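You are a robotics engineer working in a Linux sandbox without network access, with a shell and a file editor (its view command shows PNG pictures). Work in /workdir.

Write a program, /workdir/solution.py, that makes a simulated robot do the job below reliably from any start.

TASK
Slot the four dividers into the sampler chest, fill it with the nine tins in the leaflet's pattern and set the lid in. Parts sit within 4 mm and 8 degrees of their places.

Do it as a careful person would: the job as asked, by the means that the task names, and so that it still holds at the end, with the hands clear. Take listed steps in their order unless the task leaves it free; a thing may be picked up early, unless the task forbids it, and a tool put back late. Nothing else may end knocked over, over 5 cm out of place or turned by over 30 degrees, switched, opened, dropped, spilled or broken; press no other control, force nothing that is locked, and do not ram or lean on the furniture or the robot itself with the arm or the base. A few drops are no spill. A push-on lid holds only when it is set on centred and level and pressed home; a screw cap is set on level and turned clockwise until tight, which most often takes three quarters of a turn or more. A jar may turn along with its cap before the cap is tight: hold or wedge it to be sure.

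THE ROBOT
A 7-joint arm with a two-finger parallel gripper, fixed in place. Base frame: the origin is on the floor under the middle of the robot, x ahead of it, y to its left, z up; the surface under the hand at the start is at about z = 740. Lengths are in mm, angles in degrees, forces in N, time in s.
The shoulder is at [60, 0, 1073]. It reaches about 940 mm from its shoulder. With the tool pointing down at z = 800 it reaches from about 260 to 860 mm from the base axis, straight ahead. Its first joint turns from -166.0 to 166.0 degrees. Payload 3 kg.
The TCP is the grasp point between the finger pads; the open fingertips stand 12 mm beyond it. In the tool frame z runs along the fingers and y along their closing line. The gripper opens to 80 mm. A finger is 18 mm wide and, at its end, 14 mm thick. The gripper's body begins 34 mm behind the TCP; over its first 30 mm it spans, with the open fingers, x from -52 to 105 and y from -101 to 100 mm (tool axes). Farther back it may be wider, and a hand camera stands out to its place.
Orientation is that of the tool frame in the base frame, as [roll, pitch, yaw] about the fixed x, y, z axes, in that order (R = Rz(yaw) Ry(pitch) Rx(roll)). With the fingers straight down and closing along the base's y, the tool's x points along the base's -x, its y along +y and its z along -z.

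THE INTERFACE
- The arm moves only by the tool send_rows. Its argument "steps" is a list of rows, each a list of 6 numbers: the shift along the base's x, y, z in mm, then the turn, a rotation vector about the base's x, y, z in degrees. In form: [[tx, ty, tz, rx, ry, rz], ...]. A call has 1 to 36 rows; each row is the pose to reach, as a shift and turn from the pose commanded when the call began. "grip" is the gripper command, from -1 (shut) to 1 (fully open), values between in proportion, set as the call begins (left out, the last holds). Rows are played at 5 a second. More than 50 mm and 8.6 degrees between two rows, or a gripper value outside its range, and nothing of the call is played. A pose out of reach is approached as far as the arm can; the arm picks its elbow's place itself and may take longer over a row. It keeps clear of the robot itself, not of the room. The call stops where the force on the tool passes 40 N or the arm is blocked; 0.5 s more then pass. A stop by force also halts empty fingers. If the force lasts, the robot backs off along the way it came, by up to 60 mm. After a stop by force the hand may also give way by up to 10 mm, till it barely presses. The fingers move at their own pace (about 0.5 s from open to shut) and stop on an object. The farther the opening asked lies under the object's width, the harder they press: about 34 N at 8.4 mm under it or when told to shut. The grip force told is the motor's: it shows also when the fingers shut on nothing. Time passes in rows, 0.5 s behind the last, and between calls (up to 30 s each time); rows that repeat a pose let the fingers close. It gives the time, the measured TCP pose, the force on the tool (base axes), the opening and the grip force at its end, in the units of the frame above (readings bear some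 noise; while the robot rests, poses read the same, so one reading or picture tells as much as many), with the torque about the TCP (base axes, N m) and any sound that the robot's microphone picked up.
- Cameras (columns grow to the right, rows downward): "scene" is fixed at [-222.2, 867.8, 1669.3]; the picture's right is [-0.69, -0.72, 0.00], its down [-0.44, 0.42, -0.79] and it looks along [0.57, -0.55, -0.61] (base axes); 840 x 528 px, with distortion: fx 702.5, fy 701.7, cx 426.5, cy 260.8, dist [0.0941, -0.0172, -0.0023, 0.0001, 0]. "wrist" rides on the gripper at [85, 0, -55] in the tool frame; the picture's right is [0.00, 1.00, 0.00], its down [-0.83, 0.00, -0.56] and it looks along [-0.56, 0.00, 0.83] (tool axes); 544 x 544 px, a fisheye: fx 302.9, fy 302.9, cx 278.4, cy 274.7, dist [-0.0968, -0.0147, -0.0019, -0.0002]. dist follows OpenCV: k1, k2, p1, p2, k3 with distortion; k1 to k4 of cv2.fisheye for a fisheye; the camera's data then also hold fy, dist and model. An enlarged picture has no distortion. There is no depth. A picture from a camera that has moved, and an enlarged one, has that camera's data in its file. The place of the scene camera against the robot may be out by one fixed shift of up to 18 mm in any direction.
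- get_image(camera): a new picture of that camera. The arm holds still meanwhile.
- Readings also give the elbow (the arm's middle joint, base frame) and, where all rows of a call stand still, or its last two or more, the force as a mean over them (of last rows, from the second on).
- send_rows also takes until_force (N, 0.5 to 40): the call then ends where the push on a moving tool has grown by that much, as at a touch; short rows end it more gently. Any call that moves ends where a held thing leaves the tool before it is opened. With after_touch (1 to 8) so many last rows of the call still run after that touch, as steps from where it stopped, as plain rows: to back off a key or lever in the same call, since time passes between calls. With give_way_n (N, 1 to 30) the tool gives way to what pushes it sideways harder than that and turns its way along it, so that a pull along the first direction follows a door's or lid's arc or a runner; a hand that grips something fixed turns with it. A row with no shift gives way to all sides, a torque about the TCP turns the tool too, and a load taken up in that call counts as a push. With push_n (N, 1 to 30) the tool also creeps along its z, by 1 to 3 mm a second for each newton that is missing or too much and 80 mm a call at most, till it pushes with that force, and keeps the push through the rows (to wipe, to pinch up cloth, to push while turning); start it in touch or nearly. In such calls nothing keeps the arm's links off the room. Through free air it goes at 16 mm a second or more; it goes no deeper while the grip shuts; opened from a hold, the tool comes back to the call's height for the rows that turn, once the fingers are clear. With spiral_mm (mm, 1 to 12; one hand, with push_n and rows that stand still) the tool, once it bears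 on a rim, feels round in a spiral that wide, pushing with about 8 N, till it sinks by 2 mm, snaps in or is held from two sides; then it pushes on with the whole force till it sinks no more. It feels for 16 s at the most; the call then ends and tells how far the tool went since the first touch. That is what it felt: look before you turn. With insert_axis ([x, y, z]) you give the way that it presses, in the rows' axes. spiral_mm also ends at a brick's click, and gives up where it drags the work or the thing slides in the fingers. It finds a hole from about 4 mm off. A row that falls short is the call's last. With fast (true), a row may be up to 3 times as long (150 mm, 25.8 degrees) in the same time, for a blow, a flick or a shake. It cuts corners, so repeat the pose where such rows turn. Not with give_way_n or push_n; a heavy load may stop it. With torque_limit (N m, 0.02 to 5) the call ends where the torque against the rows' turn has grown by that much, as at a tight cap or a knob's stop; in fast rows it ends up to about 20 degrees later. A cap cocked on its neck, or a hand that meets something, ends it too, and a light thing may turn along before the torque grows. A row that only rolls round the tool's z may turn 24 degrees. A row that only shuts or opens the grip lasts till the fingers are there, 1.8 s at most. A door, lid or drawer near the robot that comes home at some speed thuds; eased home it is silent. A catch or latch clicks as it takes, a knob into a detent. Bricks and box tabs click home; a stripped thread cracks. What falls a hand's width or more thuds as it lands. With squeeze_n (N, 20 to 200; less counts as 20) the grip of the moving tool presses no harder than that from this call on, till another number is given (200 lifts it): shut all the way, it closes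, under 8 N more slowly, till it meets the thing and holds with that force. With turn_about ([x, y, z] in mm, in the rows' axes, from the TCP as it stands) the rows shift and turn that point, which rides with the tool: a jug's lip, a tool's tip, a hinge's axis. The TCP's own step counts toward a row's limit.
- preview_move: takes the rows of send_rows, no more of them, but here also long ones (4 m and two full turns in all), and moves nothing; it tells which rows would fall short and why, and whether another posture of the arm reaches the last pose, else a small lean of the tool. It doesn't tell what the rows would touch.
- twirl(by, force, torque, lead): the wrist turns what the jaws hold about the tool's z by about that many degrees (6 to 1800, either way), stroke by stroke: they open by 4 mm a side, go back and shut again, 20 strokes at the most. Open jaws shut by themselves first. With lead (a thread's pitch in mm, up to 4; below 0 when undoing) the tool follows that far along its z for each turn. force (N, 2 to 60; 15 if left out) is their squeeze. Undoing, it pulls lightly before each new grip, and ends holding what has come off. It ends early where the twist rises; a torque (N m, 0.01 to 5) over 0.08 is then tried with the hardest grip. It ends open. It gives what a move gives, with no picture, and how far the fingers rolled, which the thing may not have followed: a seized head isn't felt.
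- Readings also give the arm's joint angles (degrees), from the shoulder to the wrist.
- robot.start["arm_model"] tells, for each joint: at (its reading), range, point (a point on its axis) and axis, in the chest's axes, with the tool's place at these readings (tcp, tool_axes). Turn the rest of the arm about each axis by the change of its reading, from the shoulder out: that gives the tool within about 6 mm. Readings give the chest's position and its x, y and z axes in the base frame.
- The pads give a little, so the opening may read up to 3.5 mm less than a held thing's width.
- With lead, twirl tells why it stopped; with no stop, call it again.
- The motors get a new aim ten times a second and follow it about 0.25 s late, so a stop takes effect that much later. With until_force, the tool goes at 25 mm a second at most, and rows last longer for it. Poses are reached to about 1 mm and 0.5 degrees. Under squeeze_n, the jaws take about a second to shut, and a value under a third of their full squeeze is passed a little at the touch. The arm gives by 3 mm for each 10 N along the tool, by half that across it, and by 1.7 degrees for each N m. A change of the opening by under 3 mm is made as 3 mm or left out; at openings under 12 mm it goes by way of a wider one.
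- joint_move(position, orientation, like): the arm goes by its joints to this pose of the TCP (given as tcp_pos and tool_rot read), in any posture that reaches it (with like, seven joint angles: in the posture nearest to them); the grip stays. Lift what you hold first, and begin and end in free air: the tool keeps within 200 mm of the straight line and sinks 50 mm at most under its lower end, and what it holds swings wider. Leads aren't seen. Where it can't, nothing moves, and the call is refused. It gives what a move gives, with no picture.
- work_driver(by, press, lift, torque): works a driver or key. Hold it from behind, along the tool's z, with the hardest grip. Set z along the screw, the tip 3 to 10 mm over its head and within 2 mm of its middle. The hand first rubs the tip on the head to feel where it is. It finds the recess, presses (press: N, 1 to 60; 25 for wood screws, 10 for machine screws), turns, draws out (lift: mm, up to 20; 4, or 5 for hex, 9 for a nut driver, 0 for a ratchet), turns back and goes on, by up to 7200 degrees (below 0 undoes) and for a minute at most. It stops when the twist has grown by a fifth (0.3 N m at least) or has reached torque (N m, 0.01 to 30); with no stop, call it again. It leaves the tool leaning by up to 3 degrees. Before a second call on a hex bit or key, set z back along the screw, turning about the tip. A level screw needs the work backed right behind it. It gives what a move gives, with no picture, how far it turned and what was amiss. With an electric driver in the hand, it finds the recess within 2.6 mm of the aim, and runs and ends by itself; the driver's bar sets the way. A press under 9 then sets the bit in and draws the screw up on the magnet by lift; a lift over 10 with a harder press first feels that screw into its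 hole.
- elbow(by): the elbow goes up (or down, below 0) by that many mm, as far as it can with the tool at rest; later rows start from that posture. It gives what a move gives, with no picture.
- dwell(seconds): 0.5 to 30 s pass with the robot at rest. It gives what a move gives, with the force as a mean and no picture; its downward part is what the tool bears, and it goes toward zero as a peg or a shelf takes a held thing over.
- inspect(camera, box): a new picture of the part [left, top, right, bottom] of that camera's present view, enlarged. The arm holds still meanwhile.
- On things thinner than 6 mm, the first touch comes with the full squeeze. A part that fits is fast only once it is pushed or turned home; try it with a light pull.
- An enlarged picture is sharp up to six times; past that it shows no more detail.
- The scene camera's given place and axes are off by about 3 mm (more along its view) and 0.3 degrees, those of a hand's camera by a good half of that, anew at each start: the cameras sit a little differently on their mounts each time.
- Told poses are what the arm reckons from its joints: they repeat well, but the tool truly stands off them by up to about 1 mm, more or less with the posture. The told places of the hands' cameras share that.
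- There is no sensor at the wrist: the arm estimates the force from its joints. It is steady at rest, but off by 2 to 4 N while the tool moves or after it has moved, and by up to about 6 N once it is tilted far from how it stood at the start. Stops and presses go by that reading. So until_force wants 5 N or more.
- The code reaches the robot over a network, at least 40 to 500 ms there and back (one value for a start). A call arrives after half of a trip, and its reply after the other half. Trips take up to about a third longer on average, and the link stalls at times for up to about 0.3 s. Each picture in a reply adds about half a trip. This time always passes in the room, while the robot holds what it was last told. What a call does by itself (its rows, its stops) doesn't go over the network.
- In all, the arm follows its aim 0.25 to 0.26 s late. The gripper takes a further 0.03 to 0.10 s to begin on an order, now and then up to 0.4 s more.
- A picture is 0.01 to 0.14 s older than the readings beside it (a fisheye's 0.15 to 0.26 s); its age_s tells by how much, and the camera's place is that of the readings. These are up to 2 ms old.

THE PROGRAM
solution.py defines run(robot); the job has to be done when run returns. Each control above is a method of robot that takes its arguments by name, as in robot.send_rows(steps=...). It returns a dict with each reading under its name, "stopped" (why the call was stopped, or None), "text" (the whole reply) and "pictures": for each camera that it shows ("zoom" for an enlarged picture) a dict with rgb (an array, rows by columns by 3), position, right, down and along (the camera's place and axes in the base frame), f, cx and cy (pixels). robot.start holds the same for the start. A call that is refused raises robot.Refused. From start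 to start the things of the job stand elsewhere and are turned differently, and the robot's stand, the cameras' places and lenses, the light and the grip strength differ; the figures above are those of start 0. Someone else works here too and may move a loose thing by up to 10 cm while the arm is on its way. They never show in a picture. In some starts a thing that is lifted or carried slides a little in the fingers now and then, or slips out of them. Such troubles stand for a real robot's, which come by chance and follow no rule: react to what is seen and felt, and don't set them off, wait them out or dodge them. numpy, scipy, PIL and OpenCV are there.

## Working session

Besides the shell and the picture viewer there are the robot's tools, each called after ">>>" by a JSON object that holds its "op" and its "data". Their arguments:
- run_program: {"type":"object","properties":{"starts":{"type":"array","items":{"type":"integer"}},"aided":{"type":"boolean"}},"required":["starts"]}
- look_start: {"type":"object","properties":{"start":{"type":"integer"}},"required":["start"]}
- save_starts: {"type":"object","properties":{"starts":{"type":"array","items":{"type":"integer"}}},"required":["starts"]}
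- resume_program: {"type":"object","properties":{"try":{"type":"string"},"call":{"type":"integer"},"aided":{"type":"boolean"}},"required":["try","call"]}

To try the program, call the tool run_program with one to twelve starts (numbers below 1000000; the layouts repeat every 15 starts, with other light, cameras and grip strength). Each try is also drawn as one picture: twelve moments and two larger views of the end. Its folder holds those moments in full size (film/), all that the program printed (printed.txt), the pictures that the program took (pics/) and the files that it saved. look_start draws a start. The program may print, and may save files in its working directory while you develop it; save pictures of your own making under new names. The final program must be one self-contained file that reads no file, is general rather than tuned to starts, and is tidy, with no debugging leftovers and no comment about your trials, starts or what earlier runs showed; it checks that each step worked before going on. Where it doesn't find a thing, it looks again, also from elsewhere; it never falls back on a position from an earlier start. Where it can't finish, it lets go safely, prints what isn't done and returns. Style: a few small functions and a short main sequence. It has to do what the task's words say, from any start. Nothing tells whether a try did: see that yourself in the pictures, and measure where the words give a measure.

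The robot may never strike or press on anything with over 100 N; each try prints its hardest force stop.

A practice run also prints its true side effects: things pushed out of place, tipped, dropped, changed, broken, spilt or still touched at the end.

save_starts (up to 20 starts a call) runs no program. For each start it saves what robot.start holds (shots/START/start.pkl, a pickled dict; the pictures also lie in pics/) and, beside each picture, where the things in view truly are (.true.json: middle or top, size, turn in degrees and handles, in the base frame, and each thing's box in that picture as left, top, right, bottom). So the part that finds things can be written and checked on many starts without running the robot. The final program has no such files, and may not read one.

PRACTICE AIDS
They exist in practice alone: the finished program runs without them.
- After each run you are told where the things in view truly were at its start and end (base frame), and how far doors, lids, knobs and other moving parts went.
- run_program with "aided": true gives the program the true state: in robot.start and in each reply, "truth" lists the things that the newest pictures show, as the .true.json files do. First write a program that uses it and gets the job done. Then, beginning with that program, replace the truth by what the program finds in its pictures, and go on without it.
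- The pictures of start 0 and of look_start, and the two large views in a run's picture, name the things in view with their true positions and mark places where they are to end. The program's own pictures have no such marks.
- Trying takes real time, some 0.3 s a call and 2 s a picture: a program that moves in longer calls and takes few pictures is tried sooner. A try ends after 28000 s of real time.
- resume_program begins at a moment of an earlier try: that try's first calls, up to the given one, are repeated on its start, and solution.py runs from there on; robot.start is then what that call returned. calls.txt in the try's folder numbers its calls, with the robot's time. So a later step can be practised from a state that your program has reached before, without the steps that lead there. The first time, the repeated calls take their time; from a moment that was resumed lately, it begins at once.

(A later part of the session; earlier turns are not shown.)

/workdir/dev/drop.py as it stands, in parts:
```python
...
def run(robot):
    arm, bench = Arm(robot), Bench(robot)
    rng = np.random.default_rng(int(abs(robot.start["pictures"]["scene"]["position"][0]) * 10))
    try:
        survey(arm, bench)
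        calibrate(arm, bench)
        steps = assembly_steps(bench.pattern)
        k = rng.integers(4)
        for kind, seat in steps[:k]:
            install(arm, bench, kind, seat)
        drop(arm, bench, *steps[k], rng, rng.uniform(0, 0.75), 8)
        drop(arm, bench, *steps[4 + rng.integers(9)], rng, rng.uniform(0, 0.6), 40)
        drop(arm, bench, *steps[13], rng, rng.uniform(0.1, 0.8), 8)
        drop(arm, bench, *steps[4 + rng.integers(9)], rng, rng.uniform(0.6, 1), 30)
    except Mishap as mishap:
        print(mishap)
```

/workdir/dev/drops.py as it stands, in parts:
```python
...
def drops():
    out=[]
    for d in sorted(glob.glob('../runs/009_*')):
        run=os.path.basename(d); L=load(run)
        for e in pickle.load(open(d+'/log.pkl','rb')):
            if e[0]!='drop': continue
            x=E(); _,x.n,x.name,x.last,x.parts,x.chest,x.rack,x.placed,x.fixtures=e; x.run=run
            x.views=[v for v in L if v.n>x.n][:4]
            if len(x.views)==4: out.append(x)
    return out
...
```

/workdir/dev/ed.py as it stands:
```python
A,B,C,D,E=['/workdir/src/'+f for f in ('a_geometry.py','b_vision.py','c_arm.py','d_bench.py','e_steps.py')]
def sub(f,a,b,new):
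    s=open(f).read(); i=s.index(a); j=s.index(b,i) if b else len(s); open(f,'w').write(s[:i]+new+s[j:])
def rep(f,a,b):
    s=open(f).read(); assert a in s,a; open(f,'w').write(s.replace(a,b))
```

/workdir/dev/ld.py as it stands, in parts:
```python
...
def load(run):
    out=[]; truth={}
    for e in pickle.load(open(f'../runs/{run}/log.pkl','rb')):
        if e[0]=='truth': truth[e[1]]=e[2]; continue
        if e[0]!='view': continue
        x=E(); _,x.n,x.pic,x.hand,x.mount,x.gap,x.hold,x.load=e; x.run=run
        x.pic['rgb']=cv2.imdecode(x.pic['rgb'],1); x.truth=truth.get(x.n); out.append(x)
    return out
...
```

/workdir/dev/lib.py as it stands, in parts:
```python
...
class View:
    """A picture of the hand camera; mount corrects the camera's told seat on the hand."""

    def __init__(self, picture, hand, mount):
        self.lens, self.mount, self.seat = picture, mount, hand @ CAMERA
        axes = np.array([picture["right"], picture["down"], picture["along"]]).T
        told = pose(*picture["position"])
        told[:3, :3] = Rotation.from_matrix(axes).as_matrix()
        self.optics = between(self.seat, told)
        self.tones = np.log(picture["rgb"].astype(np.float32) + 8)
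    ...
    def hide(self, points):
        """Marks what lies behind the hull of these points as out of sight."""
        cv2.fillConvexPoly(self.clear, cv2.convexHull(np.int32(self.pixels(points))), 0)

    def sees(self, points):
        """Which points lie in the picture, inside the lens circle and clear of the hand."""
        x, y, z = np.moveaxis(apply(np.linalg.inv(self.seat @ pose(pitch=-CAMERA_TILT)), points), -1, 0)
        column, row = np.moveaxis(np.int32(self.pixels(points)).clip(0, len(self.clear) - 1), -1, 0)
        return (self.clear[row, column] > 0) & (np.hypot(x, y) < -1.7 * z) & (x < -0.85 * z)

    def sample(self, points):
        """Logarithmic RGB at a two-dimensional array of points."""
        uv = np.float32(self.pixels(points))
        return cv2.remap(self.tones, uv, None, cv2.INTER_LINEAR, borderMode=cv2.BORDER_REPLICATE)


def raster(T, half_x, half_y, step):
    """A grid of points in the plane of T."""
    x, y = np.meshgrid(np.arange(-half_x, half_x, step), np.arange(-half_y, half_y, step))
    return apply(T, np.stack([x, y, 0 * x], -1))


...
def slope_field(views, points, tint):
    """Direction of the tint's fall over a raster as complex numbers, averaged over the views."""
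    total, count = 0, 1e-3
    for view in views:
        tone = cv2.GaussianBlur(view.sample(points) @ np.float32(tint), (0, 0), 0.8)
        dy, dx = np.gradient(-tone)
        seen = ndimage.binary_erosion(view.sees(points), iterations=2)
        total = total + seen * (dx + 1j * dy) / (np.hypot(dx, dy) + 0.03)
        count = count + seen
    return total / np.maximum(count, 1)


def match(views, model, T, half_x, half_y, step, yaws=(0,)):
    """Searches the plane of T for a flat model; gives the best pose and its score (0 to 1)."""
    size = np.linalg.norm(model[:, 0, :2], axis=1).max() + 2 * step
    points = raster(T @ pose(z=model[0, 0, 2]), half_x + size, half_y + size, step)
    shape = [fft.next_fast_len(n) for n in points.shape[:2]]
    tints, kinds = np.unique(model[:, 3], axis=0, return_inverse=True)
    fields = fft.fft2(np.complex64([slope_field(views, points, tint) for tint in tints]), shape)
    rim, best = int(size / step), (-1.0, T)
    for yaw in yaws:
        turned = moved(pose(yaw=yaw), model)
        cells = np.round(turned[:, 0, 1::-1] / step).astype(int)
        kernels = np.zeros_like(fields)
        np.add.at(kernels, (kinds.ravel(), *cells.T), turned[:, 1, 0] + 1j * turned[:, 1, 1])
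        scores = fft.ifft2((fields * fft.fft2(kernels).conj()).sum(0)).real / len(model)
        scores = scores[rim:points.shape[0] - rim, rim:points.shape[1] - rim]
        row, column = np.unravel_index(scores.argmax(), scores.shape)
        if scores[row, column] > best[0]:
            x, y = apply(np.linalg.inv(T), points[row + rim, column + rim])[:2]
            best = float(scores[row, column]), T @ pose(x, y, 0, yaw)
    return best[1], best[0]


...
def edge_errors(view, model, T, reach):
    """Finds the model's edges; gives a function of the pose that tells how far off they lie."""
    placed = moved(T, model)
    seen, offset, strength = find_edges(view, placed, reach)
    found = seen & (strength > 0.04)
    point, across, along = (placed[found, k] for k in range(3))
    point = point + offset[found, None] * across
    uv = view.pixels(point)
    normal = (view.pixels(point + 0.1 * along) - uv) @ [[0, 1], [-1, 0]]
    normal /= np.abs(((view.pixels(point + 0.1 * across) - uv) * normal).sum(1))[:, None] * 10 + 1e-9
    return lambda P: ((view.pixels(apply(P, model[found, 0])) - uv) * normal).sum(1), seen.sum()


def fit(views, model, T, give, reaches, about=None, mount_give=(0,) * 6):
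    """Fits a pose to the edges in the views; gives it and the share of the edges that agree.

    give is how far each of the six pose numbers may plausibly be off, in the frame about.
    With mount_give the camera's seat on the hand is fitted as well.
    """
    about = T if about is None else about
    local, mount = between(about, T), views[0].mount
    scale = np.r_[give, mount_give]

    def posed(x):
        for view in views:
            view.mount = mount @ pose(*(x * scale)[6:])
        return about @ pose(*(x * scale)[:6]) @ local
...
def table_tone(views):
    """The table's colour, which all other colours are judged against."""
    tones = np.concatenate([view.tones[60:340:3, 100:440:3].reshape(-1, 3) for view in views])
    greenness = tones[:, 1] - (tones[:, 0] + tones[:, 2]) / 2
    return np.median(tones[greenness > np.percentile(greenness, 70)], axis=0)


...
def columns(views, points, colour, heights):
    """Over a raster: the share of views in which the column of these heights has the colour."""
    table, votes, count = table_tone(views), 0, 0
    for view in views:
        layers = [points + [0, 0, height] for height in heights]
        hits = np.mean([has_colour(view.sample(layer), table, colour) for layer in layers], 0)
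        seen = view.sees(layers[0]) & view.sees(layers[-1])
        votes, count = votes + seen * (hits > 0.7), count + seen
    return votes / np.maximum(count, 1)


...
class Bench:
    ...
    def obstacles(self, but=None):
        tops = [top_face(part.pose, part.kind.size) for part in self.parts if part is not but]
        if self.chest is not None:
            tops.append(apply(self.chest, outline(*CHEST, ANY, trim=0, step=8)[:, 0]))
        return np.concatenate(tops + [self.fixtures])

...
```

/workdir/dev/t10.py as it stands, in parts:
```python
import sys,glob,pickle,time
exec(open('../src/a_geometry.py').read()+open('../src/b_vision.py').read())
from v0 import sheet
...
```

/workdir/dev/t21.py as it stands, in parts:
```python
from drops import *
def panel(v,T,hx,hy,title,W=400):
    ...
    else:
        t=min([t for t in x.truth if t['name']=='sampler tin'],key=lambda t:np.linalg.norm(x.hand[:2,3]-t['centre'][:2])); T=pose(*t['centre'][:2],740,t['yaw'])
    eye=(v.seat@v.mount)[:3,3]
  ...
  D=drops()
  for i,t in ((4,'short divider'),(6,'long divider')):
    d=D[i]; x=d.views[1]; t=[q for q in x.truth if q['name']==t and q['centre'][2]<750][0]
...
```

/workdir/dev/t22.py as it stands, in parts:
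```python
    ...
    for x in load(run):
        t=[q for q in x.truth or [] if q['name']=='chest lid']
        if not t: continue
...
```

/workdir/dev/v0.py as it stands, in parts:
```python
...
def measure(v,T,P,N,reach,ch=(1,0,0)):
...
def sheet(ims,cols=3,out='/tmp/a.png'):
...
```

```bash
cd /workdir && mkdir -p old && cp -r src old/src_008 && cat dev/ed.py && cat > src/a_geometry.py <<'E'
"""Assembles the tea sampler chest: four dividers, nine tins in the leaflet's pattern, the lid.

Poses are 4x4 matrices in the base frame (mm, degrees). A part's frame lies in the middle of its
foot, x along its length and z up. The hand's frame lies at the TCP, with z back along the
fingers, y along their closing line and x pointing away from the hand camera.
Shapes are arrays of boxes, each given by its lowest and its highest corner.
"""
import itertools
from dataclasses import dataclass

import cv2
import numpy as np
from scipy import fft, ndimage, spatial
from scipy.spatial.transform import Rotation

TABLE = 740.0
SHOULDER = np.array([60.0, 0.0, 1073.0])

CHEST = (184.3, 154.3, 72.0)
CHEST_WALL, CHEST_FLOOR, CHEST_LEDGE = 5.0, 5.0, 66.0
CELL_PITCH = (56.5, 46.5)
TIN = (50.0, 40.0, 58.0)
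LONG, SHORT = (173.0, 3.0, 52.0), (143.0, 3.0, 52.0)
RACK, RACK_FLOOR = (120.0, 150.0, 22.0), 8.0
LID, KNOB = (173.0, 143.0, 4.0), (25.0, 25.0, 30.0)
SHEET, SHEET_LEAN = (423.0, 303.0), 30.0


class Mishap(Exception):
    """A step did not go as planned; the text says what was seen or felt."""


# ---------------------------------------------------------------- poses and shapes

def pose(x=0.0, y=0.0, z=0.0, yaw=0.0, pitch=0.0, roll=0.0):
    T = np.eye(4)
    T[:3, :3] = Rotation.from_euler("ZXY", [yaw, roll, pitch], degrees=True).as_matrix()
    T[:3, 3] = x, y, z
    return T


def apply(T, points):
    return np.asarray(points, float) @ T[:3, :3].T + T[:3, 3]


def between(A, B):
    """Pose B as seen from pose A."""
    return np.linalg.inv(A) @ B


def shifted(T, x=0.0, y=0.0, z=0.0):
    return pose(x, y, z) @ T


def blend(A, B, share):
    """The pose this share of the straight way from A to B."""
    D = between(A, B)
    D[:3, :3] = Rotation.from_rotvec(Rotation.from_matrix(D[:3, :3]).as_rotvec() * share).as_matrix()
    D[:3, 3] *= share
    return A @ D


def apart(A, B):
    """Distance and angle between two poses."""
    D = between(A, B)
    return np.linalg.norm(D[:3, 3]), np.degrees(Rotation.from_matrix(D[:3, :3]).magnitude())


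def near(A, B, distance, angle):
    return bool(np.all(np.less(apart(A, B), (distance, angle))))


def upright(T):
    return T[2, 2] > 0.997


def bearing(point):
    return np.degrees(np.arctan2(point[1] - SHOULDER[1], point[0] - SHOULDER[0]))


def radial(distance, direction, z):
    """A pose at this distance and bearing from the arm's first joint, facing outward."""
    return pose(*SHOULDER[:2], z, direction) @ pose(distance)


def lattice(xs, ys, zs):
    return np.stack(np.meshgrid(xs, ys, zs, indexing="ij"), -1).reshape(-1, 3).astype(float)


def spread(low, high, step):
    """Points that fill a box, at most a step apart."""
    return lattice(*(np.linspace(a, b, int(np.ceil((b - a) / step)) + 1) for a, b in zip(low, high)))


def extent(size, margin=0.0):
    """The box of a part in its own frame."""
    x, y = size[0] / 2 + margin, size[1] / 2 + margin
    return np.array([(-x, -y, 0), (x, y, size[2])])


def gaps(T, shape, points):
    """How far each point lies outside a shape that stands at T."""
    points = apply(np.linalg.inv(T), points)[..., None, :]
    outside = np.maximum(np.maximum(shape[:, 0] - points, points - shape[:, 1]), 0)
    return np.linalg.norm(outside, axis=-1).min(-1)


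def lowest(T, shape):
    return T[2, 3] + (shape * T[2, :3]).min(1).sum(1).min()


def above(T, shape, height):
    """T moved up or down until the shape's lowest corner is at this height."""
    return shifted(T, z=height - lowest(T, shape))


def upper_side(T, shape):
    """Points on those faces of a shape that look upward."""
    points = apply(T, np.concatenate([spread(*box, 9) for box in shape]))
    return points[gaps(T, shape, points + [0, 0, 1]) > 0.3]


def clearance(T, shape, obstacles):
    """Least distance from a shape to the obstacle points; it may just touch the table."""
    nearby = obstacles[np.abs(obstacles - T[:3, 3]).max(1) < 260]
    return gaps(T, shape, nearby).min(initial=lowest(T, shape) - TABLE + 10)
E
cat > src/b_vision.py <<'E'
# ---------------------------------------------------------------- pictures

CAMERA, CAMERA_TILT = pose(-85, 0, 55), 34.2


class View:
    """A picture of the hand camera; mount corrects the camera's told seat on the hand."""

    def __init__(self, picture, hand, mount):
        self.lens, self.mount, self.seat = picture, mount, hand @ CAMERA
        axes = np.array([picture["right"], picture["down"], picture["along"]]).T
        told = pose(*picture["position"])
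        told[:3, :3] = Rotation.from_matrix(axes).as_matrix()
        self.optics = between(self.seat, told)
        self.tones = np.log(picture["rgb"].astype(np.float32) + 8)
        self.clear = np.zeros(self.tones.shape[:2], np.uint8)
        self.clear[2:-2, 2:-2] = 1

    def pixels(self, points):
        q = apply(np.linalg.inv(self.seat @ self.mount @ self.optics), points)
        xy = q[..., :2] / np.maximum(q[..., 2:], 1e-3)
        if self.lens.get("model") == "fisheye":
            r = np.sqrt(xy[..., :1] ** 2 + xy[..., 1:] ** 2 + 1e-12)
            angle = np.arctan(r)
            xy = xy * angle * np.polyval([*self.lens["dist"][::-1], 1], angle ** 2) / r
        return np.clip(xy * self.lens["f"] + [self.lens["cx"] - 0.5, self.lens["cy"] - 0.5], -9999, 9999)

    def hide(self, points):
        """Marks what lies behind the hull of these points as out of sight."""
        cv2.fillConvexPoly(self.clear, cv2.convexHull(np.int32(self.pixels(points))), 0)

    def sees(self, points):
        """Which points lie in the picture, inside the lens circle and clear of the hand."""
        x, y, z = np.moveaxis(apply(np.linalg.inv(self.seat @ pose(pitch=-CAMERA_TILT)), points), -1, 0)
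        column, row = np.moveaxis(np.int32(self.pixels(points)).clip(0, len(self.clear) - 1), -1, 0)
        return (self.clear[row, column] > 0) & (np.hypot(x, y) < -1.7 * z) & (x < -0.85 * z)

    def shows(self, model):
        """Which samples of an edge model are in sight and turned to the camera."""
        sight = self.seat[:3, 3] - model[..., POINT, :]
        front, beyond = ((model[..., face, :] * sight).sum(-1) for face in (FACE, BEYOND))
        return (front > 0.25 * np.linalg.norm(sight, axis=-1)) & (beyond <= 0) & self.sees(model[..., POINT, :])

    def sample(self, points):
        """Logarithmic RGB at a two-dimensional array of points."""
        uv = np.float32(self.pixels(points))
        return cv2.remap(self.tones, uv, None, cv2.INTER_LINEAR, borderMode=cv2.BORDER_REPLICATE)


def raster(T, half_x, half_y, step):
    """A grid of points in the plane of T."""
    x, y = np.meshgrid(np.arange(-half_x, half_x, step), np.arange(-half_y, half_y, step))
    return apply(T, np.stack([x, y, 0 * x], -1))


def table_tone(views):
    """The table's colour, which all other colours are judged against."""
    tones = np.concatenate([view.tones[60:340:3, 100:440:3].reshape(-1, 3) for view in views])
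    greenness = tones[:, 1] - (tones[:, 0] + tones[:, 2]) / 2
    return np.median(tones[greenness > np.percentile(greenness, 70)], axis=0)


def has_colour(tones, table, colour):
    red, green, blue = np.moveaxis(tones - table, -1, 0)
    warm, cool = red - green, blue - green
    return {"red": (warm > 0.62) & (cool > 0.25 - 0.65 * warm),
            "yellow": (warm > 0.15) & (warm < 0.65) & (cool < -0.7),
            "green": (warm < -0.12) & (cool < -0.1),
            "brown": (warm > 0.3) & (cool < 0.02),
            "table": (np.abs(warm) < 0.1) & (np.abs(cool) < 0.1),
            "white": (green > 0.3) & (warm > 0.08) & (cool > -0.05)}[colour]


def columns(views, points, colour, heights):
    """Over a raster: the share of views in which the column of these heights has the colour."""
    table, votes, count = table_tone(views), 0, 0
    for view in views:
        layers = [points + [0, 0, height] for height in heights]
        hits = np.mean([has_colour(view.sample(layer), table, colour) for layer in layers], 0)
        seen = view.sees(layers[0]) & view.sees(layers[-1])
        votes, count = votes + seen * (hits > 0.7), count + seen
    return votes / np.maximum(count, 1)


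# ---------------------------------------------------------------- edge models
# A model is an array of edge samples, each of five vectors: its point, the way across the edge,
# the normal of its face, that of the face beyond the edge (which has to be out of sight; zero for
# print), and the tint that falls off across the edge (zero where any change of colour counts).

POINT, ACROSS, FACE, BEYOND, TINT = range(5)
ANY, WOOD, GOLD = (0, 0, 0), (1, 0, 0), (1, 0.3, -0.6)
PAINT_TINT = {"red": (1, -1, 0), "green": (-1, 1, 0), "yellow": (1, 0, -1)}
PRINT_TINT = {"red": (0, 1, 0), "green": (1, 0, 0), "yellow": (-0.7, -0.7, 0)}


def moved(T, model):
    """The model at a pose, or at each of many poses."""
    placed = np.broadcast_to(model, T.shape[:-2] + model.shape).copy()
    placed[..., :TINT, :] = np.einsum("...ij,skj->...ski", T[..., :3, :3], model[:, :TINT], optimize=True)
    placed[..., POINT, :] += T[..., None, :3, 3]
    return placed


def edge_pair(length, width, tint, step=3.0, rim=False):
    """Two edges along x, a width apart; the tint lies between them, or outside if width < 0."""
    return np.array([[(x, side * width / 2, 0), (0, side, 0), (0, 0, 1), (0, side * rim, 0), tint]
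                     for side in (-1, 1) for x in np.linspace(-length / 2, length / 2, int(length / step) + 2)])


def outline(length, width, z, tint, step=3.0, rim=False):
    sides = edge_pair(max(abs(length) - 10, 1), width, tint, step, rim)
    ends = edge_pair(max(abs(width) - 10, 1), length, tint, step, rim)
    return np.r_[moved(pose(z=z), sides), moved(pose(z=z, yaw=90), ends)]


def ring(radius, tint):
    dash = edge_pair(0, 0.95, tint)[::2]
    return np.concatenate([moved(pose(yaw=turn) @ pose(y=radius), dash) for turn in np.arange(0, 360, 7.5)])


def side_face(size, quarter):
    """The frame of a box's side, at its foot: x along it, y up and z out of it."""
    return pose(yaw=90 * quarter) @ pose(y=-size[1 - quarter % 2] / 2, roll=90)


def tin_model(colour):
    """A tin's faces with their printed rings, and the seam of its cap."""
    size, paint, ink = (48.4, 38.4, TIN[2]), PAINT_TINT[colour], PRINT_TINT[colour]
    end = outline(*size[:2], 0, paint, 1.5, rim=True)
    model = [moved(pose(z=size[2]), np.r_[end, ring(14.72, ink)]), moved(pose(roll=180), end)]
    for quarter in range(4):
        face, width = side_face(size, quarter) @ pose(z=0.5), size[quarter % 2]
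        model += [moved(face @ pose(y=size[2] / 2), outline(width - 1.5, size[2] - 1, 0, paint, 1.5, rim=True)),
                  moved(face @ pose(y=43), edge_pair(width - 14, 1.3, ink, 1))]
        if quarter % 2 == 0:
            model.append(moved(face @ pose(y=22.2), ring(14.1, ink)))
    return np.concatenate(model)


def divider_model(size, notch_x, notch_z):
    """A divider's top and its two sides with their notches."""
    notch = moved(pose(yaw=90), edge_pair(18, -3.6, WOOD, 2))
    side = np.r_[moved(pose(y=size[2] / 2), outline(size[0], size[2], 0, ANY, rim=True)),
                 moved(pose(-notch_x, notch_z), notch), moved(pose(notch_x, notch_z), notch)]
    top = np.r_[outline(*size, WOOD), moved(pose(z=size[2], yaw=90), edge_pair(1, size[0], WOOD, 0.3))]
    return np.r_[top, moved(side_face(size, 0), side), moved(side_face(size, 2), side)]


def top_of(model):
    return model[model[:, FACE, 2] > 0.9]


CHEST_RIM = outline(*CHEST, WOOD, rim=True)
CHEST_BAND = np.r_[CHEST_RIM, outline(10 - CHEST[0], 10 - CHEST[1], CHEST[2], WOOD)]
RACK_RIM = outline(*RACK, (1, -1, 0), rim=True)
LID_FRAME = np.r_[outline(170.3, 140.3, LID[2], GOLD), outline(-160.6, -130.6, LID[2], GOLD)]
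SHEET_FACE = pose(roll=90 - SHEET_LEAN) @ pose(y=SHEET[1] / 2)
SHEET_BORDER = moved(SHEET_FACE, outline(*SHEET, 0, (0.4, 0.2, 0.4), step=6))


# ---------------------------------------------------------------- matching and fitting

def slope_field(views, points, tint):
    """Direction of the tint's fall over a raster as complex numbers, averaged over the views."""
    total, count = 0, 1e-3
    for view in views:
        tone = cv2.GaussianBlur(view.sample(points) @ np.float32(tint), (0, 0), 0.8)
        dy, dx = np.gradient(-tone)
        seen = ndimage.binary_erosion(view.sees(points), iterations=2)
        total = total + seen * (dx + 1j * dy) / (np.hypot(dx, dy) + 0.03)
        count = count + seen
    return total / np.maximum(count, 1)


def match(views, model, T, half_x, half_y, step, yaws=(0,)):
    """Searches the plane of T for a flat model; gives the best pose and its score (0 to 1)."""
    size = np.linalg.norm(model[:, POINT, :2], axis=1).max() + 2 * step
    points = raster(T @ pose(z=model[0, POINT, 2]), half_x + size, half_y + size, step)
    shape = [fft.next_fast_len(n) for n in points.shape[:2]]
    tints, kinds = np.unique(model[:, TINT], axis=0, return_inverse=True)
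    fields = fft.fft2(np.complex64([slope_field(views, points, tint) for tint in tints]), shape)
    rim, best = int(size / step), (-1.0, T)
    for yaw in yaws:
        turned = moved(pose(yaw=yaw), model)
        cells = np.round(turned[:, POINT, 1::-1] / step).astype(int)
        kernels = np.zeros_like(fields)
        np.add.at(kernels, (kinds.ravel(), *cells.T), turned[:, ACROSS] @ [1, 1j, 0])
        scores = fft.ifft2((fields * fft.fft2(kernels).conj()).sum(0)).real / len(model)
        scores = scores[rim:points.shape[0] - rim, rim:points.shape[1] - rim]
        row, column = np.unravel_index(scores.argmax(), scores.shape)
        if scores[row, column] > best[0]:
            x, y = apply(np.linalg.inv(T), points[row + rim, column + rim])[:2]
            best = float(scores[row, column]), T @ pose(x, y, 0, yaw)
    return best[1], best[0]


def fall(change, tints):
    """How much of a change of colour is a fall of the tints."""
    return np.where(tints.any(-1), -(change * tints).sum(-1), np.linalg.norm(change, axis=-1))


def find_edges(view, model, reach):
    """Looks across each edge sample; gives the offsets and strengths of the edges there."""
    offsets = np.linspace(-reach, reach, 41)
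    points = model[:, None, POINT] + offsets[:, None] * model[:, None, ACROSS]
    pixel = np.linalg.norm(np.diff(view.pixels(points[:, 19:21]), axis=1), axis=-1)
    blur = np.clip(0.9 / (np.median(pixel) + 1e-9), 1, 5)
    change = ndimage.gaussian_filter1d(view.sample(points), blur, 1, order=1, mode="nearest")
    slopes = fall(change, model[:, None, TINT])
    peak = (slopes * (1 - 0.3 * (offsets / reach) ** 2)).argmax(1).clip(1, 39)
    before, at, after = (slopes[np.arange(len(model)), peak + k] for k in (-1, 0, 1))
    fine = np.clip((after - before) / (4 * at - 2 * before - 2 * after + 1e-9), -1, 1)
    return offsets[peak] + fine * reach / 20, np.where((peak > 1) & (peak < 39), at * blur * 2.5, 0)


def edge_errors(view, model, T, reach):
    """Finds the model's edges; gives a function of the pose that tells how far off they lie."""
    placed = moved(T, model)
    shown = view.shows(placed)
    offset, strength = find_edges(view, placed, reach)
    found = shown & (strength > 0.04)
    across, along = placed[found, ACROSS], np.cross(placed[found, ACROSS], placed[found, FACE])
    point = placed[found, POINT] + offset[found, None] * across
    uv = view.pixels(point)
    normal = (view.pixels(point + 0.1 * along) - uv) @ [[0, 1], [-1, 0]]
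    normal /= np.abs(((view.pixels(point + 0.1 * across) - uv) * normal).sum(1))[:, None] * 10 + 1e-9
    return lambda P: ((view.pixels(apply(P, model[found, POINT])) - uv) * normal).sum(1), shown.sum()


def fit(views, model, T, give, reaches, about=None, mount_give=(0,) * 6):
    """Fits a pose to the edges in the views; gives it and the share of the edges that agree.

    give is how far each of the six pose numbers may plausibly be off, in the frame about.
    With mount_give the camera's seat on the hand is fitted as well.
    """
    about = T if about is None else about
    local, mount = between(about, T), views[0].mount
    scale = np.r_[give, mount_give]

    def posed(x):
        for view in views:
            view.mount = mount @ pose(*(x * scale)[6:])
        return about @ pose(*(x * scale)[:6]) @ local

    x, free = np.zeros(12), np.eye(12)[scale > 0]
    for reach in reaches:
        measures, shown = zip(*(edge_errors(view, model, posed(x), reach) for view in views))

        def errors(x):
            P = posed(x)
            return np.concatenate([measure(P) for measure in measures]) / reach

        for _ in range(4):
            error = errors(x)
            slopes = np.array([errors(x + 0.01 * step) - error for step in free]) / 0.01
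            weighted = slopes / (1 + (5 * error) ** 2)
            x -= np.linalg.solve(weighted @ slopes.T + np.eye(len(free)), weighted @ error + free @ x) @ free
    agreeing = (np.abs(errors(x)) < 1 / 3).sum()
    return posed(x), agreeing / max(sum(shown), 40)
E
cat > dev/search_try.py <<'E'
CUBE_TURNS = Rotation.create_group("O")
def likeness(views, kind, poses, reach, table, count):
    """How well the part's outline at each of many poses agrees with the views."""
    model = kind.model[np.linspace(0, len(kind.model) - 1, count).astype(int)]
    placed = moved(poses, model)
    agreeing, shown = 0, 10
    for view in views:
        inner, outer = (view.sample(placed[..., POINT, :] + side * reach * placed[..., ACROSS, :]) for side in (-1, 1))
        edges = np.clip(fall(outer - inner, model[:, TINT]) / 0.3, 0, 1) * has_colour(inner, table, kind.colour)
        shows = view.shows(placed)
        agreeing, shown = agreeing + (edges * shows).sum(1), shown + shows.sum(1)
    return agreeing / shown
E
```

```text
A,B,C,D,E=['/workdir/src/'+f for f in ('a_geometry.py','b_vision.py','c_arm.py','d_bench.py','e_steps.py')]
def sub(f,a,b,new):
    s=open(f).read(); i=s.index(a); j=s.index(b,i) if b else len(s); open(f,'w').write(s[:i]+new+s[j:])
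def rep(f,a,b):
    s=open(f).read(); assert a in s,a; open(f,'w').write(s.replace(a,b))
```

```bash
cd /workdir && rm dev/search_try.py && cat >> src/b_vision.py <<'E'


# ---------------------------------------------------------------- searching for a fallen part

def likeness(views, table, kind, poses, reach):
    """For each of many poses: the share of the part's outline that lies within reach of its like."""
    model = kind.model[kind.model[:, BEYOND].any(1) | (kind is COVER)]
    model = model[np.linspace(0, len(model) - 1, 40 if reach > 3 else 100).astype(int)]
    placed, agreeing, shown = moved(poses, model), 0, len(model) / 4
    for view in views:
        shows = view.shows(placed)
        edges = np.zeros(shows.shape)
        tones = view.sample(placed[shows][None, :, POINT] + np.array([-reach, 0, reach])[:, None, None] * placed[shows][:, ACROSS])
        edges[shows] = (np.clip(np.linalg.norm(np.diff(tones, axis=0), axis=2) / 0.35, 0, 1)
                        * has_colour(tones[:2], table, kind.colour)).max(0)
        agreeing, shown = agreeing + edges.sum(1), shown + shows.sum(1)
    return agreeing / shown
E
cat > dev/s1.py <<'E'
exec(open('../src/a_geometry.py').read()); exec(open('../src/b_vision.py').read())
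import pickle,glob,os,time,sys
from v0 import sheet
np.set_printoptions(suppress=True,linewidth=200,precision=2)
def finger_boxes(gap):
    y = gap / 2
    one = np.array([[(-9, y, -12), (9, y + 14, 11)], [(-11, y + 3, 11), (11, y + 30, 34)]])
    return np.concatenate([one, np.sort(one * [1, -1, 1], axis=1)])
@dataclass(eq=False)
class Kind:
    name:str; shape:np.ndarray; model:np.ndarray; colour:str
K={k.name:k for k in [Kind('long divider',extent(LONG)[None],divider_model(LONG,28.25,39),'brown'),Kind('short divider',extent(SHORT)[None],divider_model(SHORT,23.25,13),'brown'),
  *[Kind(c+' tin',extent(TIN)[None],tin_model(c),c) for c in PAINT_TINT],Kind('lid',np.array([extent(LID),extent(KNOB)]),LID_FRAME,'brown')]}
COVER=K['lid']
x,y,z=CHEST[0]/2,CHEST[1]/2,CHEST[2]
WALLS=np.array([[(-x,-y,0),(5-x,y,z)],[(x-5,-y,0),(x,y,z)],[(-x,-y,0),(x,5-y,z)],[(-x,y-5,0),(x,y,z)]])
class E: pass
def drops():
    out=[]
    for d in sorted(glob.glob('../runs/009_*')):
        log=pickle.load(open(d+'/log.pkl','rb')); truth={e[1]:e[2] for e in log if e[0]=='truth'}
        for e in log:
            if e[0]!='drop': continue
            x=E(); _,x.n,x.name,x.last,x.parts,x.chest,x.rack,x.placed,x.fixtures=e; x.run=os.path.basename(d)
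            vs=[v for v in log if v[0]=='view' and v[1]>x.n][:4]; x.views=[]; x.truth=[]
            for _,n,pic,hand,mount,gap,_,_ in vs:
                pic=dict(pic); pic['rgb']=cv2.imdecode(pic['rgb'],1); v=View(pic,hand,mount)
                for box in finger_boxes(gap): v.hide(apply(hand,spread(*box,50)))
                x.views.append(v); x.truth+=truth[n]
            seats=[pose(0,23.25,5),pose(0,-23.25,5),pose(-28.25,0,5,90),pose(28.25,0,5,90)]
            x.solids=[(T,K[n].shape) for n,T in x.parts]+[(x.chest,WALLS),(x.rack,extent(RACK)[None])]+[(x.chest@s,K[n].shape) for n,s in zip(x.placed,seats)]
            if len(vs)==4: out.append(x)
    return out
def draw(v,model,T,title=''):
    im=np.ascontiguousarray(np.clip(v.lens['rgb']*(230/np.percentile(v.lens['rgb'],99.5)),0,255).astype(np.uint8))
    P=moved(T,model); uv=v.pixels(P[v.shows(P),0]); c=v.pixels(apply(T,[0,0,25]))
    s=1.6; M=np.array([[s,0,160-c[0]*s],[0,s,160-c[1]*s]]); im=cv2.warpAffine(im,M,(320,320))
    for u,w in uv*s+M[:,2]: cv2.circle(im,(int(u*4),int(w*4)),2,(255,0,255),-1,shift=2)
    cv2.putText(im,title,(5,15),0,.45,(255,255,255)); return im
E
cat > dev/s2.py <<'E'
exec(open('s1.py').read())
def likeness(views, table, kind, poses, reach):
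    model = kind.model[kind.model[:, BEYOND].any(1) | (kind is COVER)]
    model = model[np.linspace(0, len(model) - 1, 48 if reach > 2 else 120).astype(int)]
    placed, agreeing, shown = moved(poses, model), 0, len(model) / 4
    for view in views:
        tones = np.array([view.sample(placed[..., POINT, :] + way * placed[..., ACROSS, :]) for way in (-reach, 0, reach)])
        edges = np.clip(np.linalg.norm(np.diff(tones, axis=0), axis=-1) / 0.35, 0, 1) * has_colour(tones[:2], table, kind.colour)
        shows = view.shows(placed)
        agreeing, shown = agreeing + (edges.max(0) * shows).sum(1), shown + shows.sum(1)
    return agreeing / shown

def search(views, kind, around, radius, solids, rng):
    table, box = table_tone(views), kind.shape[0]
    middle = np.array([0, 0, kind.shape[:, 1, 2].max() / 2])
    grid = raster(pose(*around[:2], TABLE), radius, radius, 4)
    space = np.array([grid + [0, 0, z] for z in range(2, 110, 4)])
    taken = np.any([gaps(T, shape + [(-2, -2, -2), (2, 2, -1)], space) == 0 for T, shape in solids], 0)
    spots = space[~taken & (np.array([columns(views, layer, kind.colour, [0]) for layer in space]) > 0.7)]
    probes = spread(*(box.mean(0) + (box - box.mean(0)) * 0.8), 25)
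    cube = Rotation.create_group("O")
    def score(turns, centres, reach):
        poses = np.tile(np.eye(4), (len(centres), 1, 1))
        poses[:, :3, :3], poses[:, :3, 3] = turns.as_matrix(), centres - turns.apply(middle)
        poses[:, 2, 3] += np.maximum(TABLE - 1 - poses[:, 2, 3] - (box * poses[:, None, 2, :3]).min(1).sum(1), 0)
        points = np.einsum("nij,pj->npi", poses[:, :3, :3], probes) + poses[:, None, :3, 3]
        cells = np.round((points - space[0, 0, 0]) / 4).astype(int)[..., ::-1].clip(0, np.subtract(taken.shape, 1))
        return likeness(views, table, kind, poses, reach) - taken[tuple(np.moveaxis(cells, -1, 0))].mean(1), poses
    count = N
    turns = (Rotation.from_rotvec(rng.normal(size=(count, 3)) * rng.choice([0, 0.4], (count, 1)))
             * Rotation.from_euler("z", rng.uniform(0, 7, (count, 1))) * cube[rng.integers(24, size=count)])
    centres = rng.choice(spots, count)
    for reach, keep in SCHED:
        scores, _ = score(turns, centres, reach)
        best = np.argsort(-scores)[:keep]
        turns, centres, scores = turns[best], centres[best], scores[best]
        for _ in range(STEPS):
            nudge = rng.normal(size=(keep, 6)) * reach * rng.choice([0, 0.4, 1.5], (keep, 6))
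            tried = turns * Rotation.from_rotvec(nudge[:, 3:] / np.linalg.norm(box[1] * (1 - np.eye(3)), axis=1)), centres + turns.apply(nudge[:, :3])
            new, _ = score(*tried, reach)
            better = new > scores
            turns[better], centres[better], scores[better] = tried[0][better], tried[1][better], new[better]
    scores, poses = score(turns, centres, reach)
    T = poses[scores.argmax()]
    options = []
    for turn in cube.as_matrix():
        F = pose(*middle); F[:3, :3] = turn
        options.append(T @ F @ pose(*-middle))
    options = [P for P in options if np.abs(between(T, P)[:3, :3] @ np.ptp(box, axis=0)).round().tolist().__class__ and np.abs(np.abs(between(T, P)[:3, :3]) @ np.ptp(box, axis=0) - np.ptp(box, axis=0)).max() < 20]
    fits = [fit(views, kind.model, P, (3, 3, 3, 4, 4, 4), (5, 2.5, 1.5), about=P @ pose(*middle)) for P in options]
    fits.sort(key=lambda f: -f[1])
    return fits[0][0], scores.max(), [round(f[1],2) for f in fits[:6]], len(spots)
N=20000; STEPS=20; SCHED=((6,1000),(4,400),(2.5,150),(1.5,40))
ims=[]
for d in drops():
    if sys.argv[1] not in d.name: continue
    t0=time.time(); k=K[d.name]
    try: T,s,sh,n=search(d.views,k,d.last[:3,3],170,d.solids,np.random.default_rng(0))
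    except ValueError as e: print(d.run,d.name,e); continue
    c=apply(T,[0,0,k.shape[:,1,2].max()/2])
    ts=[t for t in d.truth if t['name']==('sampler tin' if 'tin' in d.name else 'chest lid' if d.name=='lid' else d.name)]
    t=min(ts,key=lambda t:np.linalg.norm(c-t['centre']))
    print(d.run,d.name,f'{time.time()-t0:.0f}s spots {n} score {s:.2f}',*sh,'err',c-t['centre'],'tilt',round(np.degrees(np.arccos(T[2,2]))),t['tilt'],'z',t['centre'][2],'from drop',round(np.linalg.norm((c-d.last[:3,3])[:2])),flush=True)
    ims.append(draw(d.views[1],k.model,T,d.run))
sheet(ims,5,f'/tmp/{sys.argv[1]}.png')
E
cd dev; (OMP_NUM_THREADS=1 python3 s2.py divider > /tmp/o1 2>&1 &  OMP_NUM_THREADS=1 python3 s2.py tin > /tmp/o2 2>&1; wait); cat /tmp/o1 /tmp/o2
```

```text
009_start45 short divider 8s spots 26617 score 0.75 0.47 0.46 0.42 0.41 err [-6.1  28.1  25.95] tilt 95 0 z 771.0 from drop 167
009_start46 short divider 8s spots 32409 score 0.65 0.3 0.3 0.25 0.24 err [130.5   -6.07  57.2 ] tilt 79 90 z 741.0 from drop 148
009_start47 long divider 8s spots 22165 score 0.56 0.42 0.42 0.27 0.27 err [-111.25  -59.11   40.34] tilt 94 0 z 771.0 from drop 201
009_start49 long divider 8s spots 18682 score 0.52 0.27 0.26 0.23 0.23 err [-3.44 -6.78 -4.26] tilt 86 55 z 775.0 from drop 32
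009_start50 long divider 8s spots 20157 score 0.59 0.46 0.46 0.38 0.38 err [-17.86  14.97   5.21] tilt 92 88 z 761.0 from drop 30
009_start52 long divider 8s spots 49037 score 0.54 0.56 0.55 0.4 0.4 err [0.45 0.13 0.8 ] tilt 90 90 z 763.0 from drop 19
009_start53 long divider 8s spots 18475 score 0.54 0.42 0.42 0.28 0.28 err [ 1.79  1.05 -2.31] tilt 119 55 z 775.0 from drop 25
009_start54 long divider 8s spots 38137 score 0.69 0.47 0.47 0.31 0.31 err [-18.96 -19.16 -26.38] tilt 91 0 z 771.0 from drop 171
009_start56 long divider 8s spots 53641 score 0.72 0.42 0.41 0.28 0.27 err [ 37.11 -55.94 -29.45] tilt 87 0 z 771.0 from drop 197
009_start57 long divider 8s spots 27993 score 0.53 0.24 0.24 0.24 0.24 err [-86.72 -39.35  67.03] tilt 171 0 z 771.0 from drop 190
009_start45 red tin 11s spots 3736 score 0.49 0.34 0.33 0.31 0.31 0.25 0.25 err [-0.48 -0.37 -0.48] tilt 88 90 z 760.0 from drop 76
009_start45 red tin 11s spots 3083 score 0.45 0.34 0.34 0.31 0.31 0.25 0.24 err [ 1.35 -0.86 -1.05] tilt 90 90 z 760.0 from drop 158
009_start46 yellow tin 11s spots 1975 score 0.28 0.33 0.33 0.3 0.29 0.24 0.23 err [0.58 3.28 1.6 ] tilt 5 0 z 769.0 from drop 10
009_start49 yellow tin 11s spots 4079 score 0.39 0.37 0.37 0.29 0.28 0.26 0.26 err [-0.23  0.34 -0.67] tilt 2 0 z 769.0 from drop 137
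009_start49 green tin 10s spots 430 score 0.31 0.23 0.23 0.21 0.21 0.19 0.18 err [ 0.73 -5.26  0.35] tilt 12 0 z 774.0 from drop 23
009_start50 red tin 11s spots 1737 score 0.31 0.19 0.18 0.15 0.15 0.15 0.15 err [16.84 -7.94 52.94] tilt 178 0 z 769.0 from drop 51
009_start52 green tin 11s spots 1493 score 0.27 0.31 0.31 0.28 0.28 0.23 0.23 err [-0.93  0.13 -1.65] tilt 89 90 z 760.0 from drop 108
009_start53 red tin 11s spots 3440 score 0.52 0.42 0.42 0.37 0.36 0.28 0.28 err [-0.28 -0.29 -0.81] tilt 89 90 z 765.0 from drop 83
009_start53 yellow tin 10s spots 2552 score 0.52 0.39 0.39 0.23 0.23 0.22 0.22 err [ 0.63 -0.19 -3.85] tilt 178 180 z 774.0 from drop 63
009_start56 red tin 10s spots 2307 score 0.47 0.26 0.26 0.26 0.25 0.22 0.21 err [ 0.65 -0.91 -0.81] tilt 178 0 z 769.0 from drop 23
009_start56 red tin 11s spots 2604 score 0.46 0.38 0.37 0.28 0.28 0.26 0.26 err [-1.54 -0.02 -1.04] tilt 88 90 z 760.0 from drop 104
009_start57 red tin 11s spots 3661 score 0.43 0.45 0.44 0.34 0.34 0.29 0.28 err [ 1.38  1.4  -2.13] tilt 88 90 z 760.0 from drop 62
009_start57 yellow tin 11s spots 1911 score 0.37 0.41 0.41 0.26 0.26 0.26 0.26 err [-1.   -1.66  0.39] tilt 89 90 z 765.0 from drop 91
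```

```bash
cd /workdir/dev && cat > s3.py <<'E'
exec(open('s1.py').read())
ims=[]
for i,d in enumerate(drops()):
    if i not in (0,4,6,7,13,5,14,1): continue
    v=d.views[1]; k=K[d.name]; table=table_tone(d.views)
    im=np.clip(v.lens['rgb']*(230/np.percentile(v.lens['rgb'],99.5)),0,255).astype(np.uint8)
    m=has_colour(v.tones,table,k.colour); im[m]=im[m]//2+np.uint8([0,0,127])
    ims.append(im[30:400,70:470])
    t=[t for t in d.truth if t['name']==d.name and t['centre'][2]<765]
    if t:
        s=v.sample(np.array([[t[0]['centre']]]))[0,0]-table; print(d.run,s[0]-s[1],s[2]-s[1],s[1])
sheet(ims,4)
E
python3 s3.py
```

```text
009_start45 0.37458992 -0.22179413 0.22674227
009_start46 0.3930478 -0.2183361 0.005947113
009_start47 0.38066864 -0.25456 0.18241358
009_start52 0.381536 -0.22097635 0.07878351
```

View /tmp/a.png

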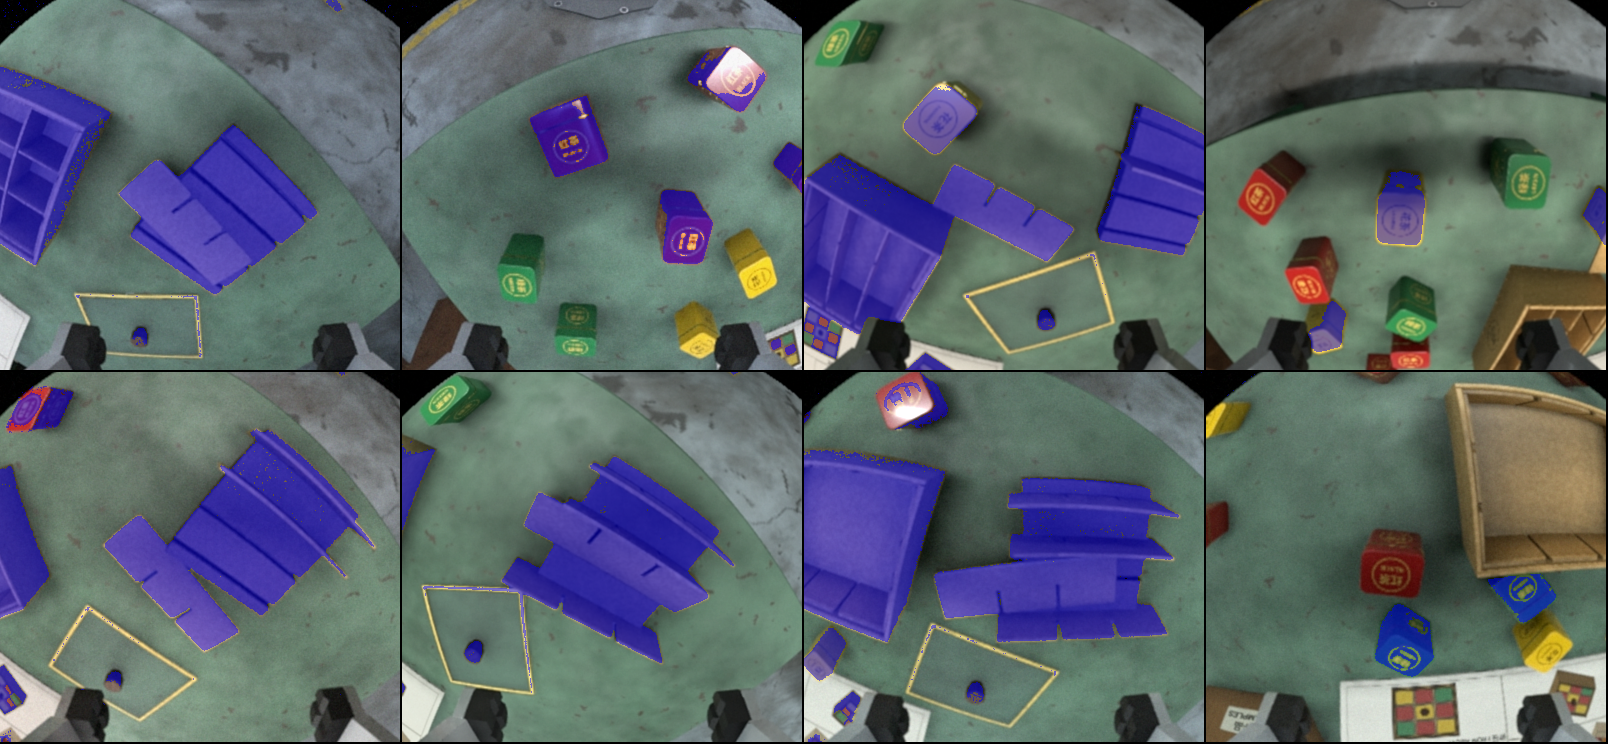

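```bash
cd /workdir && PYTHONPATH=dev python3 - <<'E'
from ed import *
sub(B,"\n\n# ---------------------------------------------------------------- searching for a fallen part",None,"")
rep(B,'''            "table":''','''            "wood": (warm > 0.2) & (warm < 0.6) & (cool < -0.12) & (cool > -0.65),
            "table":''')
rep(B,"outline(size[0], size[2], 0, ANY, rim=True)","outline(size[0], size[2], 0, (1.5, 0, -1), rim=True)")
E
cd dev && sed -i "s/39),'brown')/39),'wood')/; s/13),'brown')/13),'wood')/" s1.py && cat > s2.py <<'E'
exec(open('s1.py').read())
exec(open('srch.py').read())
ims=[]
for d in drops():
    if sys.argv[1] not in d.name: continue
    t0=time.time(); k=K[d.name]
    try: T,s,sh,n=search(d.views,k,d.last[:3,3],170,d.solids,np.random.default_rng(int(sys.argv[2]) if len(sys.argv)>2 else 0))
    except ValueError as e: print(d.run,d.name,e); continue
    c=apply(T,[0,0,k.shape[:,1,2].max()/2])
    ts=[t for t in d.truth if t['name']==('sampler tin' if 'tin' in d.name else 'chest lid' if d.name=='lid' else d.name)]
    t=min(ts,key=lambda t:np.linalg.norm(c-t['centre']))
    print(d.run[-2:],d.name,f'{time.time()-t0:.0f}s spots {n} score {s:.2f}',*sh,'err',(c-t['centre']).round(1),'tilt',round(np.degrees(np.arccos(T[2,2]))),t['tilt'],'z',t['centre'][2],flush=True)
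    ims.append(draw(d.views[1],k.model,T,d.run))
sheet(ims,5,f'/tmp/{sys.argv[1]}.png')
E
cat > srch.py <<'E'
def likeness(views, table, kind, poses, reach):
    model = kind.model[kind.model[:, BEYOND].any(1) | (kind is COVER)]
    model = model[np.linspace(0, len(model) - 1, 48 if reach > 2 else 120).astype(int)]
    placed, agreeing, shown = moved(poses, model), 0, len(model) / 4
    for view in views:
        core, inner, outer = (view.sample(placed[..., POINT, :] + way * placed[..., ACROSS, :]) for way in (-reach - 3, -reach, reach))
        edges = np.clip(fall(outer - inner, model[:, TINT]) / 0.3, -0.5, 1) * has_colour(core, table, kind.colour)
        shows = view.shows(placed)
        agreeing, shown = agreeing + (edges * shows).sum(1), shown + shows.sum(1)
    return agreeing / shown

def search(views, kind, around, radius, solids, rng):
    table, box = table_tone(views), kind.shape[0]
    middle = np.array([0, 0, kind.shape[:, 1, 2].max() / 2])
    grid = raster(pose(*around[:2], TABLE), radius, radius, 4)
    space = np.array([grid + [0, 0, z] for z in range(2, 110, 4)])
    taken = np.any([gaps(T, shape + [(-3, -3, -2), (3, 3, -2)], space) == 0 for T, shape in solids], 0)
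    spots = space[~taken & (np.array([columns(views, layer, kind.colour, [0]) for layer in space]) > 0.7)]
    probes = spread(*(box.mean(0) + (box - box.mean(0)) * 0.8), 25)
    cube = Rotation.create_group("O")
    def score(turns, centres, reach):
        poses = np.tile(np.eye(4), (len(centres), 1, 1))
        poses[:, :3, :3], poses[:, :3, 3] = turns.as_matrix(), centres - turns.apply(middle)
        poses[:, 2, 3] += np.maximum(TABLE - 1 - poses[:, 2, 3] - (box * poses[:, None, 2, :3]).min(1).sum(1), 0)
        points = np.einsum("nij,pj->npi", poses[:, :3, :3], probes) + poses[:, None, :3, 3]
        cells = np.round((points - space[0, 0, 0]) / 4).astype(int)[..., ::-1].clip(0, np.subtract(taken.shape, 1))
        return likeness(views, table, kind, poses, reach) - taken[tuple(np.moveaxis(cells, -1, 0))].mean(1), poses
    count = N
    turns = (Rotation.from_rotvec(rng.normal(size=(count, 3)) * rng.choice([0, 0.4], (count, 1)))
             * Rotation.from_euler("z", rng.uniform(0, 7, (count, 1))) * cube[rng.integers(24, size=count)])
    centres = rng.choice(spots, count)
    for reach, keep in SCHED:
        scores, _ = score(turns, centres, reach)
        best = np.argsort(-scores)[:keep]
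        turns, centres, scores = turns[best], centres[best], scores[best]
        for _ in range(STEPS):
            nudge = rng.normal(size=(keep, 6)) * reach * rng.choice([0, 0.4, 1.5], (keep, 6))
            tried = turns * Rotation.from_rotvec(nudge[:, 3:] / np.linalg.norm(box[1] * (1 - np.eye(3)), axis=1)), centres + turns.apply(nudge[:, :3])
            new, _ = score(*tried, reach)
            better = new > scores
            turns[better], centres[better], scores[better] = tried[0][better], tried[1][better], new[better]
    scores, poses = score(turns, centres, reach)
    T = poses[scores.argmax()]
    options = []
    for turn in cube.as_matrix():
        F = pose(*middle); F[:3, :3] = turn
        if np.abs(np.abs(turn) @ np.ptp(box, axis=0) - np.ptp(box, axis=0)).max() < 20: options.append(T @ F @ pose(*-middle))
    fits = [fit(views, kind.model, P, (3, 3, 3, 4, 4, 4), (6, 3), about=P @ pose(*middle)) for P in options]
    fits.sort(key=lambda f: -f[1])
    return fits[0][0], scores.max(), [round(f[1],2) for f in fits[:6:2]], len(spots)
N=30000; STEPS=30; SCHED=((7,1500),(4,600),(2.5,200),(1.5,40))
E
(OMP_NUM_THREADS=1 python3 s2.py divider > /tmp/o1 2>&1 &  OMP_NUM_THREADS=1 python3 s2.py tin > /tmp/o2 2>&1; wait); cat /tmp/o1 /tmp/o2
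```

```text
45 short divider 14s spots 17788 score 0.68 0.91 0.52 err [ 0.6 -0.   0.9] tilt 92 90 z 763.0
46 short divider 13s spots 20642 score 0.75 0.89 0.51 err [ 0.4 -0.1  0.6] tilt 88 90 z 741.0
47 long divider 13s spots 7505 score 0.81 0.84 0.56 err [0.5 0.1 0.8] tilt 94 90 z 741.0
49 long divider 14s spots 9782 score 0.62 0.45 0.41 err [-4.1 -5.4  6.5] tilt 69 55 z 775.0
50 long divider 14s spots 11221 score 0.79 0.93 0.58 err [-0.2  0.2  0.3] tilt 91 88 z 761.0
52 long divider 13s spots 39468 score 0.63 0.71 0.48 err [ 0.3 -0.2  0.6] tilt 89 90 z 763.0
53 long divider 13s spots 8982 score 0.63 0.37 0.34 err [4.1 5.4 3.9] tilt 110 55 z 775.0
54 long divider 13s spots 21808 score 0.48 0.47 0.34 err [-107.1  -66.4   34.9] tilt 94 0 z 766.0
56 long divider 15s spots 37355 score 0.81 0.9 0.6 err [-0.  -0.3  0.1] tilt 92 91 z 745.0
57 long divider 14s spots 11985 score 0.82 0.96 0.6 err [ 0.1 -0.   0.6] tilt 92 90 z 741.0
45 red tin 15s spots 3655 score 0.59 0.52 0.37 0.35 err [-0.4 -0.4 -0.4] tilt 88 90 z 760.0
45 red tin 15s spots 3067 score 0.63 0.48 0.38 0.31 err [ 1.  -0.8 -1.4] tilt 90 90 z 760.0
46 yellow tin 15s spots 1945 score 0.51 0.48 0.42 0.27 err [0.5 1.2 1.1] tilt 3 0 z 769.0
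49 yellow tin 14s spots 4079 score 0.58 0.44 0.35 0.26 err [-0.3  0.4 -0.3] tilt 3 0 z 769.0
49 green tin 15s spots 425 score 0.33 0.36 0.33 0.29 err [-2.4 -4.3  0.9] tilt 13 0 z 774.0
50 red tin 15s spots 1661 score 0.26 0.21 0.21 0.2 err [10.2 -2.6 58.3] tilt 93 0 z 769.0
52 green tin 14s spots 1493 score 0.41 0.45 0.41 0.32 err [-0.7  0.   0.6] tilt 90 90 z 760.0
53 red tin 16s spots 3440 score 0.56 0.65 0.47 0.36 err [ 0.6  1.6 -0.7] tilt 89 90 z 765.0
53 yellow tin 16s spots 2552 score 0.60 0.42 0.34 0.3 err [ 0.1 -1.2  1.3] tilt 177 180 z 774.0
56 red tin 15s spots 2307 score 0.63 0.41 0.34 0.29 err [-0.6  0.4  0.2] tilt 3 0 z 769.0
56 red tin 15s spots 2590 score 0.65 0.5 0.31 0.29 err [-1.6 -0.9 -0.5] tilt 88 90 z 760.0
57 red tin 16s spots 3633 score 0.62 0.53 0.42 0.38 err [ 1.3  0.3 -1.9] tilt 88 90 z 760.0
57 yellow tin 15s spots 1911 score 0.60 0.5 0.33 0.28 err [-0.2 -1.1 -1.1] tilt 88 90 z 765.0
```

```bash
cd /workdir/dev && python3 -c "
import cv2,numpy as np
a=cv2.imread('/tmp/divider.png');b=cv2.imread('/tmp/tin.png');cv2.imwrite('/tmp/a.png',np.vstack([a,b[:644]]))"
```

```text
(no output)
```

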